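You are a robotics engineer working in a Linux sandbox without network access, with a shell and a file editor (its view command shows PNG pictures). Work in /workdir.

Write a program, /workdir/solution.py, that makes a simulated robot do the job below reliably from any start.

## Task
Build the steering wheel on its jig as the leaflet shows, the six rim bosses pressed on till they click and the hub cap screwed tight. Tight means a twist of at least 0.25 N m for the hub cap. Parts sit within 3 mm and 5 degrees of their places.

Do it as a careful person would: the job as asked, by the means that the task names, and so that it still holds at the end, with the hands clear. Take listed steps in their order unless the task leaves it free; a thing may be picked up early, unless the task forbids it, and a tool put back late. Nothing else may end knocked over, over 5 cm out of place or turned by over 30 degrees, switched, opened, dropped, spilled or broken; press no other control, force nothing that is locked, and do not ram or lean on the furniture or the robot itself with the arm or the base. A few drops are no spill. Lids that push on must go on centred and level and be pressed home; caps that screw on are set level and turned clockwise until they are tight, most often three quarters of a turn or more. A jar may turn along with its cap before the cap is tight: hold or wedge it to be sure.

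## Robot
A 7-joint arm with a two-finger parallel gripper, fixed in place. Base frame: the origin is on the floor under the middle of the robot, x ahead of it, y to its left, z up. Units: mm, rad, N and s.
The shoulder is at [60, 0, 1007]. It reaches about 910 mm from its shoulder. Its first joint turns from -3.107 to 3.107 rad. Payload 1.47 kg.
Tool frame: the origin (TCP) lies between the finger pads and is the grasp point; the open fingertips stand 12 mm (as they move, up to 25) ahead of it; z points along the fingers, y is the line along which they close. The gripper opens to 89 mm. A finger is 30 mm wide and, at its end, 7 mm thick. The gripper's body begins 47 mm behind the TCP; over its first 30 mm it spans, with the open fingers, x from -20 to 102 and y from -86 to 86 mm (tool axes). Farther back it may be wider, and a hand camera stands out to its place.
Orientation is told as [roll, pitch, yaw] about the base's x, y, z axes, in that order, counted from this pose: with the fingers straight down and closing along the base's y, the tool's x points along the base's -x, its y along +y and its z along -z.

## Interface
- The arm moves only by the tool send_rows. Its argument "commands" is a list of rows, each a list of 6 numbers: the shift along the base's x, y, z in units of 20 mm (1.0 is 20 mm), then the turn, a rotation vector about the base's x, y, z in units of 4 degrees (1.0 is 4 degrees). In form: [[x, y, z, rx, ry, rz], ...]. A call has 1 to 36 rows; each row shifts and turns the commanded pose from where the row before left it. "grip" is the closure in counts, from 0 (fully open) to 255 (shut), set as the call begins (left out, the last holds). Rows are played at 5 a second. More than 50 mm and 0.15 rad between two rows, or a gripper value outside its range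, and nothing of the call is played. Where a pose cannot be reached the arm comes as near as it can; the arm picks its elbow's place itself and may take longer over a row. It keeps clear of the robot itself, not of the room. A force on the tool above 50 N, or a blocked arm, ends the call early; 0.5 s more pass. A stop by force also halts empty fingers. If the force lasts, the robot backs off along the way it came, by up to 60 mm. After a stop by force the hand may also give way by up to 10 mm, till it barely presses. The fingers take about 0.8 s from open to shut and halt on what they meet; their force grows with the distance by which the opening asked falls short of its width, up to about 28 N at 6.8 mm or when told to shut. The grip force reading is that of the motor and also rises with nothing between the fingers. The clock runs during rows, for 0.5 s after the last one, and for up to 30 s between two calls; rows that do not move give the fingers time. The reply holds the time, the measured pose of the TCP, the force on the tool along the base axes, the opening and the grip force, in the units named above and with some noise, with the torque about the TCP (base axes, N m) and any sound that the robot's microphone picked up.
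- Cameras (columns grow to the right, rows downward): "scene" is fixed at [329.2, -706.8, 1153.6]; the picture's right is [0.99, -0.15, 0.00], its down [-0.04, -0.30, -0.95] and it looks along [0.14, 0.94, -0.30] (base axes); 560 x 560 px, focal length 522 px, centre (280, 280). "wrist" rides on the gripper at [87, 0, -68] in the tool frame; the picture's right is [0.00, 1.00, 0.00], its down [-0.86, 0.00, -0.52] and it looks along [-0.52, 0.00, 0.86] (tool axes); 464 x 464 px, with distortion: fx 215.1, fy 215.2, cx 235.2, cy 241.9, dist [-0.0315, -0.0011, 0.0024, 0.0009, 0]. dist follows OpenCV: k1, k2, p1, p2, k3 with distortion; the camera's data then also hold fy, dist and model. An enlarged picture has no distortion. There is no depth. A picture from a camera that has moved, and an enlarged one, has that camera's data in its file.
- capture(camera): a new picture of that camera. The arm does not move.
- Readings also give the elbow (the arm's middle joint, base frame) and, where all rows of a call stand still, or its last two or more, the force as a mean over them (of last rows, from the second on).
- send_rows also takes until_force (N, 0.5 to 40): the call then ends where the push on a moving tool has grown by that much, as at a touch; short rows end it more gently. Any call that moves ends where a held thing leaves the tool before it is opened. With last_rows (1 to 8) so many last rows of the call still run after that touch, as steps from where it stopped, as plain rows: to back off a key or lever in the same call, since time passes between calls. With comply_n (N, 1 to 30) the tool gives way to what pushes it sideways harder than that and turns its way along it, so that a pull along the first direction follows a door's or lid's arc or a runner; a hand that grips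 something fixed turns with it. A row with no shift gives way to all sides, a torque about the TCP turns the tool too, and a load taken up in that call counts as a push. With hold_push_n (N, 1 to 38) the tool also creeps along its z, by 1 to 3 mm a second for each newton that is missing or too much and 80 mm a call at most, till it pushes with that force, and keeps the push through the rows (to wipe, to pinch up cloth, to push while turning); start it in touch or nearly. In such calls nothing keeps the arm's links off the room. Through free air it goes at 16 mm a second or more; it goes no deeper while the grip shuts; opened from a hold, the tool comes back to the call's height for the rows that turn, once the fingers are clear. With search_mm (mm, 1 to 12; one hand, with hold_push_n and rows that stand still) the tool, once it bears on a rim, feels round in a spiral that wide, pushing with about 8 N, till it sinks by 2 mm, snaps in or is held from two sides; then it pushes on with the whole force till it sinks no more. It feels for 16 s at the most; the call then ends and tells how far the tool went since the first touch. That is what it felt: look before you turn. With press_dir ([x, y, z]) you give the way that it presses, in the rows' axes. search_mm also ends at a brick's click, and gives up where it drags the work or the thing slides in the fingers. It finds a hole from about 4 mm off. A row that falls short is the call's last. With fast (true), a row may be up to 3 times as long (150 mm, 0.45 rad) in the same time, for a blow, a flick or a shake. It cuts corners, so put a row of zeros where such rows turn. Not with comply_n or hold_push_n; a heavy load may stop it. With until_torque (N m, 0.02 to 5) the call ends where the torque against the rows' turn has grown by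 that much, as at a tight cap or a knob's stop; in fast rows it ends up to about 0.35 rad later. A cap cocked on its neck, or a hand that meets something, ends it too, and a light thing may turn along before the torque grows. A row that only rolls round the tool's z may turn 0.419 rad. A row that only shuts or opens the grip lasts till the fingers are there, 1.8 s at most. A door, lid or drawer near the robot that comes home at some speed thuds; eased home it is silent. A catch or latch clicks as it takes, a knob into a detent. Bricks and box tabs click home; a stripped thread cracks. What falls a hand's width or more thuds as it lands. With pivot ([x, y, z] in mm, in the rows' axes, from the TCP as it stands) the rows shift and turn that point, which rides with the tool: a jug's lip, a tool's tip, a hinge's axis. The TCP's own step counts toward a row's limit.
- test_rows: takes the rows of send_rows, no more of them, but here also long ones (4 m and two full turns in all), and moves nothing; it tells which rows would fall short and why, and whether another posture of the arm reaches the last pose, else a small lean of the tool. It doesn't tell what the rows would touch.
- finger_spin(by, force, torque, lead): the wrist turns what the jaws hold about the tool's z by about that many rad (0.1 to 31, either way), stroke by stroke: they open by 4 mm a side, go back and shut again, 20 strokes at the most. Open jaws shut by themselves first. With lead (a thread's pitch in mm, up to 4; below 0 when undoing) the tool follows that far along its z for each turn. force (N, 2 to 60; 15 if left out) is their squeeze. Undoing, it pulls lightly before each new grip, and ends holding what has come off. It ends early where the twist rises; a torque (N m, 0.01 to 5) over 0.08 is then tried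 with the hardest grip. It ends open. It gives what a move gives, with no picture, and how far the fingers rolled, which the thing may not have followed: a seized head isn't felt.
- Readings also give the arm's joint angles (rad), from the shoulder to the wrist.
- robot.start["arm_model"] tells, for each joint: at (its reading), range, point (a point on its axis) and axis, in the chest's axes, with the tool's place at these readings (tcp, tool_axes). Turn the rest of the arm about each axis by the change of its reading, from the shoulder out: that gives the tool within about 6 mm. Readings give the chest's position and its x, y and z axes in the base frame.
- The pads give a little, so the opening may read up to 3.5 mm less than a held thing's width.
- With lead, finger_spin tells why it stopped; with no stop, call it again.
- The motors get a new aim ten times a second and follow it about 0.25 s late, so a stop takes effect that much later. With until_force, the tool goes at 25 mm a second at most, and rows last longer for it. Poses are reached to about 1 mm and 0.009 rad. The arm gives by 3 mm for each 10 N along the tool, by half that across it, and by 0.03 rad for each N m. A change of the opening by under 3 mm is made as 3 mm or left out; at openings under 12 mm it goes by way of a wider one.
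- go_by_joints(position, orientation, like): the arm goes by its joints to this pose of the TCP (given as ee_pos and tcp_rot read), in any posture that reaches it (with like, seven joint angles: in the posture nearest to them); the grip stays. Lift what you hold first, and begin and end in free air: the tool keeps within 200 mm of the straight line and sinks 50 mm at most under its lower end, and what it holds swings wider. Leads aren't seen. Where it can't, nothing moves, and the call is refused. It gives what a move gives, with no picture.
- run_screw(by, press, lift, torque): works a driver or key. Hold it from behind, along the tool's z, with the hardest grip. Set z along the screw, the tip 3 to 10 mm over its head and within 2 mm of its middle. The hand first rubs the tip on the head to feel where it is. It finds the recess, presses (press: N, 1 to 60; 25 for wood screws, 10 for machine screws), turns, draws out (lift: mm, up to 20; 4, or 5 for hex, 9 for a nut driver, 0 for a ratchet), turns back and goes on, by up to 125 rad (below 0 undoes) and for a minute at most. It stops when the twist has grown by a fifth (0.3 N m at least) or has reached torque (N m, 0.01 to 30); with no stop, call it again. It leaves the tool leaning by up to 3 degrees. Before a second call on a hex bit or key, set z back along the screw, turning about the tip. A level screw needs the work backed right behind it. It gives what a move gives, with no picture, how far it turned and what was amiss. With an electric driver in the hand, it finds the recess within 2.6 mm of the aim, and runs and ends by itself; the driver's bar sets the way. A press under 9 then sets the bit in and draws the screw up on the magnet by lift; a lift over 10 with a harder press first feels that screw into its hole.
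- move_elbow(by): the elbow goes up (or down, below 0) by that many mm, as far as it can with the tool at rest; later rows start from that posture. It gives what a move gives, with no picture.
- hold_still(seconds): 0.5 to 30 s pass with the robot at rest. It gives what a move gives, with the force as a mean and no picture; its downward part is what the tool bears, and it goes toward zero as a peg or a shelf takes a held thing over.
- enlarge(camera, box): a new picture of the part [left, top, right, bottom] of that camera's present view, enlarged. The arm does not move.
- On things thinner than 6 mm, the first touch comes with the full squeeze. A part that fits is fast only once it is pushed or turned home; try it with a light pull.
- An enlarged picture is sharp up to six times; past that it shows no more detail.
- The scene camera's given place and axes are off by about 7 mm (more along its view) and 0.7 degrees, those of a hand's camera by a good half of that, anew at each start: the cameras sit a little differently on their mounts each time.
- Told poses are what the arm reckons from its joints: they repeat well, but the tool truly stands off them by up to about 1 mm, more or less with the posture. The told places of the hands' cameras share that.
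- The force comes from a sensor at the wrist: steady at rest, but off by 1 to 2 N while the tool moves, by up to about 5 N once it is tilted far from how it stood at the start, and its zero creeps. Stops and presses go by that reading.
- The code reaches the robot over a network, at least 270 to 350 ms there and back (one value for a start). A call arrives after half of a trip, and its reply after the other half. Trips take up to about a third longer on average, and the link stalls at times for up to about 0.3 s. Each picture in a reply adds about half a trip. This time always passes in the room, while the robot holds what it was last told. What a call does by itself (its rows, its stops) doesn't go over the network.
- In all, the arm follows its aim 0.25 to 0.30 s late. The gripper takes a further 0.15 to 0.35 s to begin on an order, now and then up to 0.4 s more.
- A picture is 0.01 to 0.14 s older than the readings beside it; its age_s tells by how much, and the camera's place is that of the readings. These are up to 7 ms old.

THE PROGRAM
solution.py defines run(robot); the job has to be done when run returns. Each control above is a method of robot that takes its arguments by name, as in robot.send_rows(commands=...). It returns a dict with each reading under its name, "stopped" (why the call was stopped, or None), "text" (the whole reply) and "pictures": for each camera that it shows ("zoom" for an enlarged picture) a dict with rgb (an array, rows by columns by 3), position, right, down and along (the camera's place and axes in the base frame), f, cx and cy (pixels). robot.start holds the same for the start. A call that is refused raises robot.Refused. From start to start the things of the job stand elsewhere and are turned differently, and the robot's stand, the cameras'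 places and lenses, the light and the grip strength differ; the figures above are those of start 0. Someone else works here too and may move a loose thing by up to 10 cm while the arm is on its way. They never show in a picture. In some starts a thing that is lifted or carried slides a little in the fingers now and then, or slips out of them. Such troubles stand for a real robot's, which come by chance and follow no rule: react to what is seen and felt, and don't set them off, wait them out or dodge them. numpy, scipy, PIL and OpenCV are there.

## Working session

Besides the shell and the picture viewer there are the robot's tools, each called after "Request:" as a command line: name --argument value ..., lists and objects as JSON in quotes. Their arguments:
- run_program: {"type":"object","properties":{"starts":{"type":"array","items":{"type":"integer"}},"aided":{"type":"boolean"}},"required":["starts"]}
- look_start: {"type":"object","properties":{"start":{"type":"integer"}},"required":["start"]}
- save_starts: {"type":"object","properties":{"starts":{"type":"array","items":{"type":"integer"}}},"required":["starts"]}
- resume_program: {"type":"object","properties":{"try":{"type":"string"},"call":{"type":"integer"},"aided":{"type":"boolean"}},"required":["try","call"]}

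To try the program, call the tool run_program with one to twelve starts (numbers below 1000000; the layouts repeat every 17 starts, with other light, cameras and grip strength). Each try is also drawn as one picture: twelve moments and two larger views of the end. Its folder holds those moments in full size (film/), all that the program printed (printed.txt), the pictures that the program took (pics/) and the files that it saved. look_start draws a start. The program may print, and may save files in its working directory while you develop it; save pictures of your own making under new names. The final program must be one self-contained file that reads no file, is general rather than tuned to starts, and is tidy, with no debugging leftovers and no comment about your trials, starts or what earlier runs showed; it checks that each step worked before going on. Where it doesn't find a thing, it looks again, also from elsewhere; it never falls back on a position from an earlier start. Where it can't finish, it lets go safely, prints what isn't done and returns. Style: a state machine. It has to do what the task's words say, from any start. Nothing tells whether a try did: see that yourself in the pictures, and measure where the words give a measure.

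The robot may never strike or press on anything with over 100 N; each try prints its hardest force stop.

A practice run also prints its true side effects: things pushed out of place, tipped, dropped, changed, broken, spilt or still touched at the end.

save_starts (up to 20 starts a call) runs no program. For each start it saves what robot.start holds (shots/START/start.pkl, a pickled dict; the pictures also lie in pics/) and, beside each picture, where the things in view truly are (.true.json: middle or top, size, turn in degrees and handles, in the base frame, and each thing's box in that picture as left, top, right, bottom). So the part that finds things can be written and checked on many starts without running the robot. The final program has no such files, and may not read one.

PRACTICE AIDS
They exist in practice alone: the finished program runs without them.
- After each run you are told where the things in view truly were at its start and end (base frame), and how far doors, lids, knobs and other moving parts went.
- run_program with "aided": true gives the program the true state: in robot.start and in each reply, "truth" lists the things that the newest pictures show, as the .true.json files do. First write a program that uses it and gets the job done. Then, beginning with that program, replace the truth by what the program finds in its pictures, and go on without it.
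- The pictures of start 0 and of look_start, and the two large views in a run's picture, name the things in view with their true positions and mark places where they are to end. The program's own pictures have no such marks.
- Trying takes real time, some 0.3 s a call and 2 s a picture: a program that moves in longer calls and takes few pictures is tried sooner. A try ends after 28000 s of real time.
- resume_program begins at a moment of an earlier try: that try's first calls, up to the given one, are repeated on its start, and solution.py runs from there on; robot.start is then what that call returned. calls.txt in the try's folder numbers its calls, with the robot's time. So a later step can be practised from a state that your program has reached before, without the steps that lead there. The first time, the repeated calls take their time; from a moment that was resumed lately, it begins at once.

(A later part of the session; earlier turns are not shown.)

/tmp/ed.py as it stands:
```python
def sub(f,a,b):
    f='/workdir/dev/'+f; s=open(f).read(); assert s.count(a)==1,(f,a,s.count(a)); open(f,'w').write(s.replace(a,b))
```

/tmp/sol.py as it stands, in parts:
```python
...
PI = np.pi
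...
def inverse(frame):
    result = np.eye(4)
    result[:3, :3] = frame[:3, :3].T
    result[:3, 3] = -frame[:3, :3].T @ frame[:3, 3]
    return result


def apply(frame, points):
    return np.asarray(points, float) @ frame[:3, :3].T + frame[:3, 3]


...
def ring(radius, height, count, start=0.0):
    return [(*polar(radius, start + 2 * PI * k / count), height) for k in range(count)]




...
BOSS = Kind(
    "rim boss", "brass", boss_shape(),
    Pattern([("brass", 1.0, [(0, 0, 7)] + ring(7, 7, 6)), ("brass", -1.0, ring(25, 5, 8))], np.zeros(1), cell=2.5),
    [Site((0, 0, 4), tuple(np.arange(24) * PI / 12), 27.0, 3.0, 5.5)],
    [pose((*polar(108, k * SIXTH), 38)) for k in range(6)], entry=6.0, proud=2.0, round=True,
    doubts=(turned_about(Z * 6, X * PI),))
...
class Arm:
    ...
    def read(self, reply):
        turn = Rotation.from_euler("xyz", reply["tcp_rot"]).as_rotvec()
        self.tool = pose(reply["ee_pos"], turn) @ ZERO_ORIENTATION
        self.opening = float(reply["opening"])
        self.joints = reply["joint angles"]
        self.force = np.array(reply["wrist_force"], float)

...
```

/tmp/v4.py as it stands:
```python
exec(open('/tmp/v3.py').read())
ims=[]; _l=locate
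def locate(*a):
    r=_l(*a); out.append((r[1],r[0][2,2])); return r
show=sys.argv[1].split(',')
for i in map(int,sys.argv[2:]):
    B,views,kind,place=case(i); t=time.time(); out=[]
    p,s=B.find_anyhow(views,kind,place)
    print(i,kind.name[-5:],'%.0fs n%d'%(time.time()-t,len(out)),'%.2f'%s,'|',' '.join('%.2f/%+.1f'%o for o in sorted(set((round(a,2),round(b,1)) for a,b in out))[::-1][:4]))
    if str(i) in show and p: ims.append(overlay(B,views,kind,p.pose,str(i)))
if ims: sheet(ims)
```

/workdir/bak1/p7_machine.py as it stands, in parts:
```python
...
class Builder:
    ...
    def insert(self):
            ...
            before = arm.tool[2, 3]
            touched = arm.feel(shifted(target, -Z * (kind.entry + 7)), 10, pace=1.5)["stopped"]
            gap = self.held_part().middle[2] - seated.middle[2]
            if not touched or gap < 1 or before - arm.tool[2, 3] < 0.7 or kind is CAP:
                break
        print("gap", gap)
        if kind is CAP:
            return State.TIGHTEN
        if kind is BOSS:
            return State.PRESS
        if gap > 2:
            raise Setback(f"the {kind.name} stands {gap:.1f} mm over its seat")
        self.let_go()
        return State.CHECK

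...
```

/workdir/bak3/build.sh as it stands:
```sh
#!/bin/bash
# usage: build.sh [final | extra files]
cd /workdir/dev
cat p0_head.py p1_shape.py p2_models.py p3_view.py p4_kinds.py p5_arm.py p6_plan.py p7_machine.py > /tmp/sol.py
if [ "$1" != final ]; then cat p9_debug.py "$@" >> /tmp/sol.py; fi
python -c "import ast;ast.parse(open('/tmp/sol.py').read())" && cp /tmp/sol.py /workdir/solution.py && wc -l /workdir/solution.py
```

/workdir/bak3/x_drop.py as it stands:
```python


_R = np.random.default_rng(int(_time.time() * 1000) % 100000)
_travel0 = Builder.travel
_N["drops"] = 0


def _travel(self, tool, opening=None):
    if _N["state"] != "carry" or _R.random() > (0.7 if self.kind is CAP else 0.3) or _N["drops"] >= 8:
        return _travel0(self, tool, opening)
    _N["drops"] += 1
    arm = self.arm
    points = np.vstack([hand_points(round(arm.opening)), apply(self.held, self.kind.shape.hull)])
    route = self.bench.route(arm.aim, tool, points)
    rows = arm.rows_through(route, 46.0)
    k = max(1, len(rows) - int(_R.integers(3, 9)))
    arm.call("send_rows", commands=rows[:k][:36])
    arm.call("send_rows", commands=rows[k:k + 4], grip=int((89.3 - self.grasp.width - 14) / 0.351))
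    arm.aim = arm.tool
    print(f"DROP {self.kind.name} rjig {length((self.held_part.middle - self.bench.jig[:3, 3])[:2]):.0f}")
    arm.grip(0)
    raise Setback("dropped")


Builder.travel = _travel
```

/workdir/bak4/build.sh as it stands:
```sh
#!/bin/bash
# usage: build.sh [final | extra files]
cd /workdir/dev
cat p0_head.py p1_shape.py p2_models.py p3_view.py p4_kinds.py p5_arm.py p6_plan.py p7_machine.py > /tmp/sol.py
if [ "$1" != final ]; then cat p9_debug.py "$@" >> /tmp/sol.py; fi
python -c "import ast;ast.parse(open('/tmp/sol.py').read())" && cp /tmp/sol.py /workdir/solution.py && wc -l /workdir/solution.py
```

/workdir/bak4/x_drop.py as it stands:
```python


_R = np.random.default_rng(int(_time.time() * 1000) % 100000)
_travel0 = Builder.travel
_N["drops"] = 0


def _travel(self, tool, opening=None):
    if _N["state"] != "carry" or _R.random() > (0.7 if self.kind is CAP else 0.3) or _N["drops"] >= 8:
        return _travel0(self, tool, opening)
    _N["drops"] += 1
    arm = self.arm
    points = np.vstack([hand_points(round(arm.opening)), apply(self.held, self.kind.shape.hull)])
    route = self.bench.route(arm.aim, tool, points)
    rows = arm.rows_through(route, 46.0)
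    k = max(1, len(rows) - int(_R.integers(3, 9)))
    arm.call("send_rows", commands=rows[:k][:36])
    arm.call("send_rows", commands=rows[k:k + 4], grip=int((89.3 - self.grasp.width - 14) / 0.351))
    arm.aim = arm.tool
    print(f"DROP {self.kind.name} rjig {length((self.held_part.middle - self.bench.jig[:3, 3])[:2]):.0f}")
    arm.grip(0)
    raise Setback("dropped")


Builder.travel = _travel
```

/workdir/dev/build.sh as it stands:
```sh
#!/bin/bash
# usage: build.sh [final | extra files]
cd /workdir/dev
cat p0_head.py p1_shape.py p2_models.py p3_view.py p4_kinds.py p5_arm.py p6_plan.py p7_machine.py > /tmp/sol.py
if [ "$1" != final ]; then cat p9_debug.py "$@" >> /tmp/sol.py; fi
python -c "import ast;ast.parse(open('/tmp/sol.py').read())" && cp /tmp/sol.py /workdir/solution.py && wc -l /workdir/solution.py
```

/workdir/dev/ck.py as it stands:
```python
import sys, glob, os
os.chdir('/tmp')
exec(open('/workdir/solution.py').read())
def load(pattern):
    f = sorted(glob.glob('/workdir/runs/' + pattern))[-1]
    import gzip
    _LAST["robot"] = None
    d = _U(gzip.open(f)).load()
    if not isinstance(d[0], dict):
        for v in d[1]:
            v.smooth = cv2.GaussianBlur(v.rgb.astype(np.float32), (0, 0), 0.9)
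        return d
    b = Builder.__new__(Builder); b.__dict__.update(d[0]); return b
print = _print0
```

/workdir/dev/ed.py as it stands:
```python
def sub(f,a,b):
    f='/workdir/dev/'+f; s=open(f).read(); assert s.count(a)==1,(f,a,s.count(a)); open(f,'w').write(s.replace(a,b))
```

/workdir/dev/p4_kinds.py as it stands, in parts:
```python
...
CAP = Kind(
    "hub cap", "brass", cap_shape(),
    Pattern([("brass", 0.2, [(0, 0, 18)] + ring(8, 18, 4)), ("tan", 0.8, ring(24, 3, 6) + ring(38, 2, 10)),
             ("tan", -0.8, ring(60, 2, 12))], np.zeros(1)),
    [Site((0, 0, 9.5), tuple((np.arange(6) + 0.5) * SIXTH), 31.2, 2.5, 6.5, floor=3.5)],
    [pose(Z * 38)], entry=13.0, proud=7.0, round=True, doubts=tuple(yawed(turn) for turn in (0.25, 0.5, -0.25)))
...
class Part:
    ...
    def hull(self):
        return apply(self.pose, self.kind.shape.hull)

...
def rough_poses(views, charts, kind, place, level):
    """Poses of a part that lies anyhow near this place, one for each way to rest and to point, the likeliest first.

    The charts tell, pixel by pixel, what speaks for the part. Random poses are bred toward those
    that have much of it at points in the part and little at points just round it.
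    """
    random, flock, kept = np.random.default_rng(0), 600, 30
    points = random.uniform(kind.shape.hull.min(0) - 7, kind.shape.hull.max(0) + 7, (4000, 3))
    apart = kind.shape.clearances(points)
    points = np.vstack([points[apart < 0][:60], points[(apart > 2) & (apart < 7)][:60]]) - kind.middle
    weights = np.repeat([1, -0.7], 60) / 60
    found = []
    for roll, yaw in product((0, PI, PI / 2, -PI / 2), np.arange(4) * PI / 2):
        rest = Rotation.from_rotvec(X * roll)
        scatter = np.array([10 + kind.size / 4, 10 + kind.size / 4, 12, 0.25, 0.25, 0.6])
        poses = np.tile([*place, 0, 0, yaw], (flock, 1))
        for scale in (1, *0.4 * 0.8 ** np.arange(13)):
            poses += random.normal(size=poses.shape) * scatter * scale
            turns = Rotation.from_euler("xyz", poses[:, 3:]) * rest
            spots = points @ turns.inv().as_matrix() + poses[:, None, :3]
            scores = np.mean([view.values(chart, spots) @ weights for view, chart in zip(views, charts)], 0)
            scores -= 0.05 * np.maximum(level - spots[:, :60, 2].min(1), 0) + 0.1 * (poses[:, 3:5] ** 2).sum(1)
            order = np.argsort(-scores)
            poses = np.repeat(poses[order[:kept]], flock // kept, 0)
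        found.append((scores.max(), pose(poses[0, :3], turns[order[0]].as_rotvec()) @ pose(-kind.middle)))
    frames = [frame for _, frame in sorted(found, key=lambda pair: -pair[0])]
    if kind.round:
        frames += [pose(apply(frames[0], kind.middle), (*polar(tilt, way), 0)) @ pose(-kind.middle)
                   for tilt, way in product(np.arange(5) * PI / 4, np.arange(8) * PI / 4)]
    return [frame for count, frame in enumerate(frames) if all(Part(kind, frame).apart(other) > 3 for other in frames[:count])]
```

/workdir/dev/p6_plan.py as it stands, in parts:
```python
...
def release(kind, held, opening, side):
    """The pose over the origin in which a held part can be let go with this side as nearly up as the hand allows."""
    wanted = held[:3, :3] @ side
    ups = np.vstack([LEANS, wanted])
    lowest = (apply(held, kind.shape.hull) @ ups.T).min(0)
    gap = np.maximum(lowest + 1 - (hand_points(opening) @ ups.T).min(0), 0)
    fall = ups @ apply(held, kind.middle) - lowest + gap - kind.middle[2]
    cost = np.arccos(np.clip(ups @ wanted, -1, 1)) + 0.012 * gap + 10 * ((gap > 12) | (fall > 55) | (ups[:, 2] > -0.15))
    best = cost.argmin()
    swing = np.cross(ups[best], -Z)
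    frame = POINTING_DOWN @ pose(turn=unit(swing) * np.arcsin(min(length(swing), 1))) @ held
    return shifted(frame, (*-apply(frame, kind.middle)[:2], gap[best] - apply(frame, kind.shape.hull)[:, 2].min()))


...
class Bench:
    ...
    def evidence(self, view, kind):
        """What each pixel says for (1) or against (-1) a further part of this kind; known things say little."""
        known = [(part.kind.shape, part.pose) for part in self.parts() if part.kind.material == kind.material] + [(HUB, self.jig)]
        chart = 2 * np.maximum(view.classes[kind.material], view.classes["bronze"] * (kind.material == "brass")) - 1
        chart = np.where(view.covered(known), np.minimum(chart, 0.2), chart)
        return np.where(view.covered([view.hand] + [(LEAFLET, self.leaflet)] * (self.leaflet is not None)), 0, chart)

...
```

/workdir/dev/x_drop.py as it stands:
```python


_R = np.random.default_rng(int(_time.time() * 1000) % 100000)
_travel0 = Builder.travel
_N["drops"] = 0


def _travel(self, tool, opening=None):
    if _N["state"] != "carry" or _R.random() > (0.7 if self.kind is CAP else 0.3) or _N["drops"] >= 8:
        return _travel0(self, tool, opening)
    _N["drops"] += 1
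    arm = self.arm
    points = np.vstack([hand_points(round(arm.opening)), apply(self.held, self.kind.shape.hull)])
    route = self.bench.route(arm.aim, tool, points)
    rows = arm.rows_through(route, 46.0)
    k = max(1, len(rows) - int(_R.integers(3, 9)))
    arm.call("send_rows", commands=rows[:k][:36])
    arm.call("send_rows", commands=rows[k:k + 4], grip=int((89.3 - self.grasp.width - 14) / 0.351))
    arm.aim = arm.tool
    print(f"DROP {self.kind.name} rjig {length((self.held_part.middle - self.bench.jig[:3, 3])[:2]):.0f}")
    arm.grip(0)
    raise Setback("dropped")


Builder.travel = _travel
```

```bash
cd /workdir/dev; cat > /tmp/e4.py <<'E'
from ed import sub
sub('p6_plan.py', '''    cost = np.arccos(np.clip(ups @ wanted, -1, 1)) + 0.012 * gap + 10 * ((gap > 12) | (fall > 55) | (ups[:, 2] > -0.15))
    best = cost.argmin()
''', '''    off = np.arccos(np.clip(ups @ wanted, -1, 1))
    rocks_back = (abs(off - 1.35) < 0.24) & (kind is BOSS)      # its dome outweighs its foot
    best = (off + 0.012 * gap + rocks_back + 10 * ((gap > 12) | (fall > 55) | (ups[:, 2] > -0.15))).argmin()
''')
E
python /tmp/e4.py; ./build.sh; cat /tmp/v3.py; ls /workdir/runs/029_start42/seek*; cat > /tmp/t5.py <<'E'
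exec(open('/workdir/dev/ck.py').read())
ims=[]
for n in sys.argv[1:]:
    B,views,kind,place=load(n)
    print(n,kind.name,apply(inverse(B.jig),place),len(views))
    row=[np.clip((v.rgb/255.)**0.75*255,0,255).astype(np.uint8) for v in views]
    while len(row)<3: row.append(row[0]*0)
    ev=[np.repeat(np.uint8((B.evidence(v,kind)+1)*127)[...,None],3,2) for v in views]
    while len(ev)<3: ev.append(ev[0]*0)
    ims.append(np.hstack([cv2.resize(i,(300,300)) for i in row+ev]))
cv2.imwrite('/tmp/m.jpg',np.vstack(ims)[...,::-1])
E
python /tmp/t5.py 029_start42/seek0762.pk 029_start42/seek0786.pk 029_start42/seek0800.pk
```

```text
2125 /workdir/solution.py
import sys,glob,os,time,pickle
src=open('/workdir/solution.py').read()
exec(src)
dbg=open('/workdir/dev/p9_debug.py').read()
_pickle=pickle; _LAST={'robot':None}
exec(dbg[dbg.index('class _U('):dbg.index('def _save')])
np.set_printoptions(suppress=True,precision=2,linewidth=200)
import gzip
CASES=open('/tmp/cases.txt').read().split()
def case(i):
    d=_U(gzip.open('/workdir/runs/'+CASES[i])).load()
    for v in d[1]: v.smooth=cv2.GaussianBlur(v.rgb.astype(np.float32),(0,0),0.9)
    return d
def overlay(B,views,kind,frame,text,size=232):
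    ims=[]
    for v in views:
        s=Sight(v,kind.shape,lambda x:inverse(v.camera)@frame,[v.hand,*B.covers()]); s.trace(0); s.match(0,0.8)
        im=np.clip((v.rgb/255.)**0.75*255,0,255).astype(np.uint8)
        px=v.project(apply(frame,kind.shape.hull)); c=(px.min(0)+px.max(0))/2; h=np.ptp(px,axis=0).max()*0.6+5
        k=size/(2*h); im=cv2.warpAffine(im,np.array([[k,0,size/2-k*c[0]],[0,k,size/2-k*c[1]]]),(size,size))
        if len(s.points):
            for p,t,e,sc in zip(s.place(0)[0],s.trust,abs(s.misses(0)),s.scale):
                cv2.circle(im,tuple(np.round(((p-c)*k+size/2)*16).astype(int).tolist()),10,(0,255,0) if t>0 and e<max(.6,1/sc) else (255,0,255),-1,cv2.LINE_AA,4)
        cv2.putText(im,text+' %.2f'%s.support(0),(2,14),0,0.5,(255,255,0),1); ims.append(im); text=''
    return np.hstack((ims+[np.zeros_like(ims[0])]*2)[:3])
def sheet(ims,cols=2):
    while len(ims)%cols: ims.append(np.zeros_like(ims[0]))
    cv2.imwrite('/tmp/m.png',np.vstack([np.hstack(ims[i:i+cols]) for i in range(0,len(ims),cols)])[...,::-1])
/workdir/runs/029_start42/seek0228.pk
/workdir/runs/029_start42/seek0270.pk
/workdir/runs/029_start42/seek0381.pk
/workdir/runs/029_start42/seek0409.pk
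/workdir/runs/029_start42/seek0689.pk
/workdir/runs/029_start42/seek0762.pk
/workdir/runs/029_start42/seek0786.pk
/workdir/runs/029_start42/seek0800.pk
/workdir/runs/029_start42/seek0820.pk
/workdir/runs/029_start42/seek0830.pk
/workdir/runs/029_start42/seek0846.pk
/workdir/runs/029_start42/seek0862.pk
/workdir/runs/029_start42/seek0872.pk
/workdir/runs/029_start42/seek0878.pk
/workdir/runs/029_start42/seek0894.pk
/workdir/runs/029_start42/seek0903.pk
029_start42/seek0762.pk hub cap [38.2  80.89 20.  ] 3
029_start42/seek0786.pk hub cap [32.82 61.17 20.  ] 3
029_start42/seek0800.pk hub cap [24.33 97.25 20.  ] 3
```

View /tmp/m.jpg

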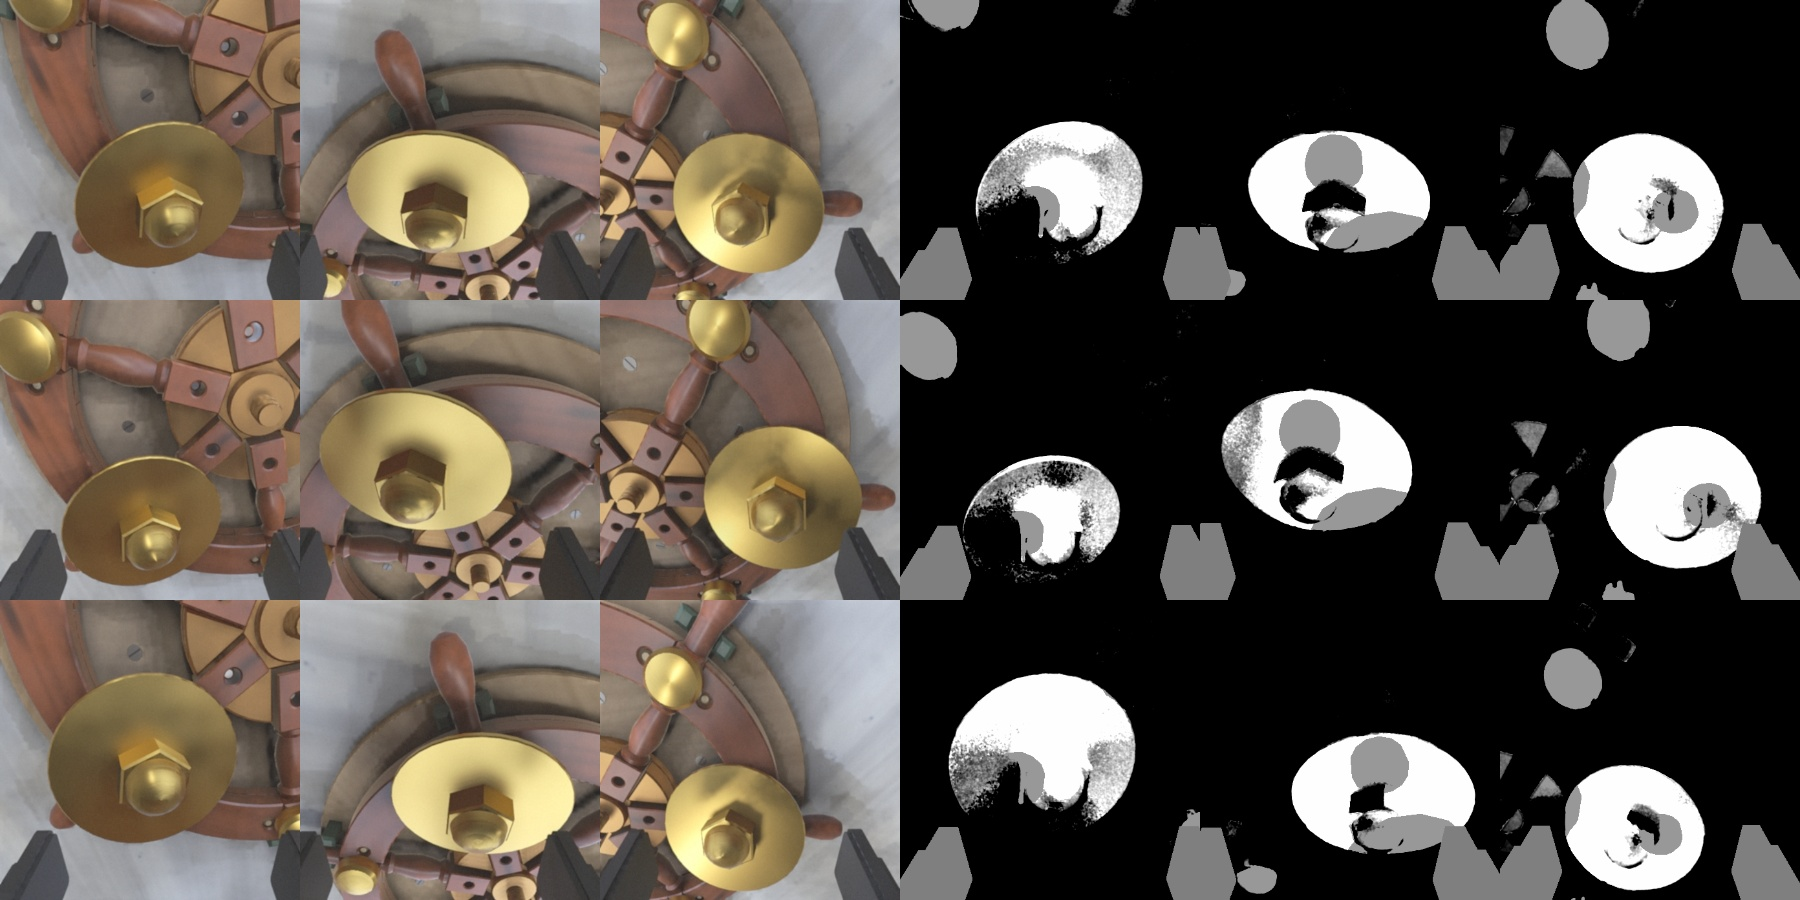

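```bash
cd /workdir/dev; cat > /tmp/e5.py <<'E'
from ed import sub
sub('p4_kinds.py', '''    points = np.vstack([points[apart < 0][:60], points[(apart > 2) & (apart < 7)][:60]]) - kind.middle
''', '''    around = ring(kind.shape.hull[:, 0].max() + 4.5, 2, 60) if kind is CAP else points[(apart > 2) & (apart < 7)][:60]
    points = np.vstack([points[apart < 0][:60], around]) - kind.middle
''')
E
python /tmp/e5.py; ./build.sh final; cat /tmp/cases.txt | wc -w; for n in 0762 0786 0800 0820 0830 0846 0862 0872 0878 0894 0903; do echo 029_start42/seek$n.pk; done >> /tmp/cases.txt; cat -n /tmp/cases.txt | tail -12
```

```text
1938 /workdir/solution.py
48
    47	024_start5/seek0067.pk
    48	024_start5/seek0073.pk029_start42/seek0762.pk
    49	029_start42/seek0786.pk
    50	029_start42/seek0800.pk
    51	029_start42/seek0820.pk
    52	029_start42/seek0830.pk
    53	029_start42/seek0846.pk
    54	029_start42/seek0862.pk
    55	029_start42/seek0872.pk
    56	029_start42/seek0878.pk
    57	029_start42/seek0894.pk
    58	029_start42/seek0903.pk
```

```bash
cd /workdir/dev; sed -i 's/\.pk029/.pk\n029/' /tmp/cases.txt; (python /tmp/v4.py 48,49,50,51,52,53 48 49 50 51 52 53 > /tmp/o1 &  python /tmp/v4.py x 54 55 56 57 58 > /tmp/o2; wait); sleep 5; cat /tmp/o1 /tmp/o2
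```

```text
48 b cap 16s n37 0.81 | 0.81/+1.0 0.80/+1.0 0.78/+1.0 0.77/-1.0
49 b cap 15s n37 0.82 | 0.82/+1.0 0.81/+1.0 0.80/+1.0 0.78/-1.0
50 b cap 16s n38 0.83 | 0.83/+1.0 0.83/-1.0 0.82/+1.0 0.82/-1.0
51 b cap 15s n42 0.80 | 0.80/+1.0 0.74/-1.0 0.72/-1.0 0.57/-0.9
52 b cap 17s n39 0.82 | 0.82/+1.0 0.79/-1.0 0.73/+1.0 0.36/+0.9
53 b cap 12s n40 0.36 | 0.87/-1.0 0.44/-0.9 0.36/+0.7 0.34/+1.0
54 b cap 15s n36 0.80 | 0.80/+1.0 0.79/+1.0 0.78/+1.0 0.78/-1.0
55 b cap 16s n37 0.85 | 0.85/+1.0 0.84/+1.0 0.76/-1.0 0.75/-1.0
56 b cap 10s n39 0.35 | 0.78/-1.0 0.68/-0.8 0.35/+0.1 0.35/-0.9
57 b cap 14s n41 0.78 | 0.78/+1.0 0.75/-1.0 0.74/+1.0 0.74/-1.0
58 b cap 15s n36 0.78 | 0.78/+1.0 0.77/+1.0 0.72/-1.0 0.37/-0.7
```

```bash
cd /workdir/dev; cat > /tmp/e6.py <<'E'
from ed import sub
sub('p4_kinds.py', "    for roll, yaw in product((0, PI, PI / 2, -PI / 2), np.arange(4) * PI / 2):", "    for roll, yaw in product((0, 0.4, -0.4) if kind is CAP else (0, PI, PI / 2, -PI / 2), np.arange(4) * PI / 2):")
sub('p4_kinds.py', "    if kind.round:\n        frames +=", "    if kind is BOSS:\n        frames +=")
E
python /tmp/e6.py; ./build.sh final; python /tmp/v4.py 48,49,50,51,52,53 48 49 50 51 52 53 > /tmp/o1 &  python /tmp/v4.py x 54 55 56 57 58 > /tmp/o2; wait;  cat /tmp/o1 /tmp/o2
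```

```text
1938 /workdir/solution.py
48 b cap 4s n5 0.78 | 0.78/+1.0 0.51/+1.0 0.31/+0.9 0.20/+1.0
49 b cap 5s n5 0.82 | 0.82/+1.0 0.81/+1.0 0.80/+1.0 0.40/+1.0
50 b cap 5s n6 0.82 | 0.82/+1.0 0.31/+0.8 0.28/+1.0 0.24/+0.9
51 b cap 4s n9 0.80 | 0.80/+1.0 0.23/+0.9 0.23/+0.8 0.21/+0.9
52 b cap 5s n6 0.82 | 0.82/+1.0 0.28/+0.9 0.25/+0.9 0.20/+0.9
53 b cap 4s n8 0.21 | 0.21/+1.0 0.18/+1.0 0.17/+1.0 0.16/+0.9
54 b cap 5s n5 0.79 | 0.79/+1.0 0.78/+1.0 0.57/+1.0
55 b cap 6s n9 0.84 | 0.84/+1.0 0.45/+1.0 0.35/+0.9 0.32/+0.9
56 b cap 4s n8 0.26 | 0.40/+0.9 0.26/+0.9 0.24/+0.8 0.22/+0.9
57 b cap 5s n11 0.78 | 0.78/+1.0 0.31/+0.9 0.22/+1.0 0.22/+0.9
58 b cap 4s n7 0.78 | 0.78/+1.0 0.22/+1.0 0.21/+1.0 0.21/+0.8
```

View /tmp/m.png

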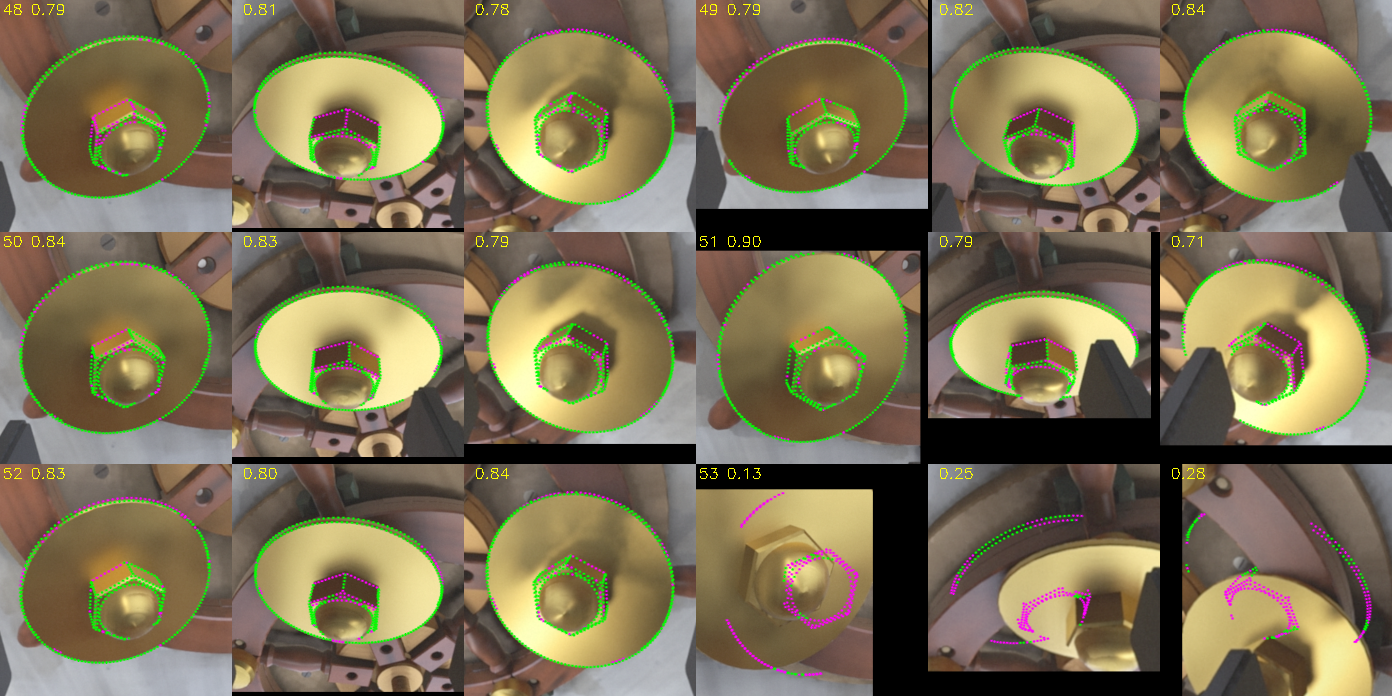

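```bash
cd /workdir/dev; sed -i 's/(0.7 if self.kind is CAP else 0.3)/(0.7 if self.kind is CAP else 0.4 if self.kind is BOSS else 0.1)/; s/_N\["drops"\] >= 8/_N["drops"] >= 7/' x_drop.py; ./build.sh x_drop.py
```

```text
2151 /workdir/solution.py
```

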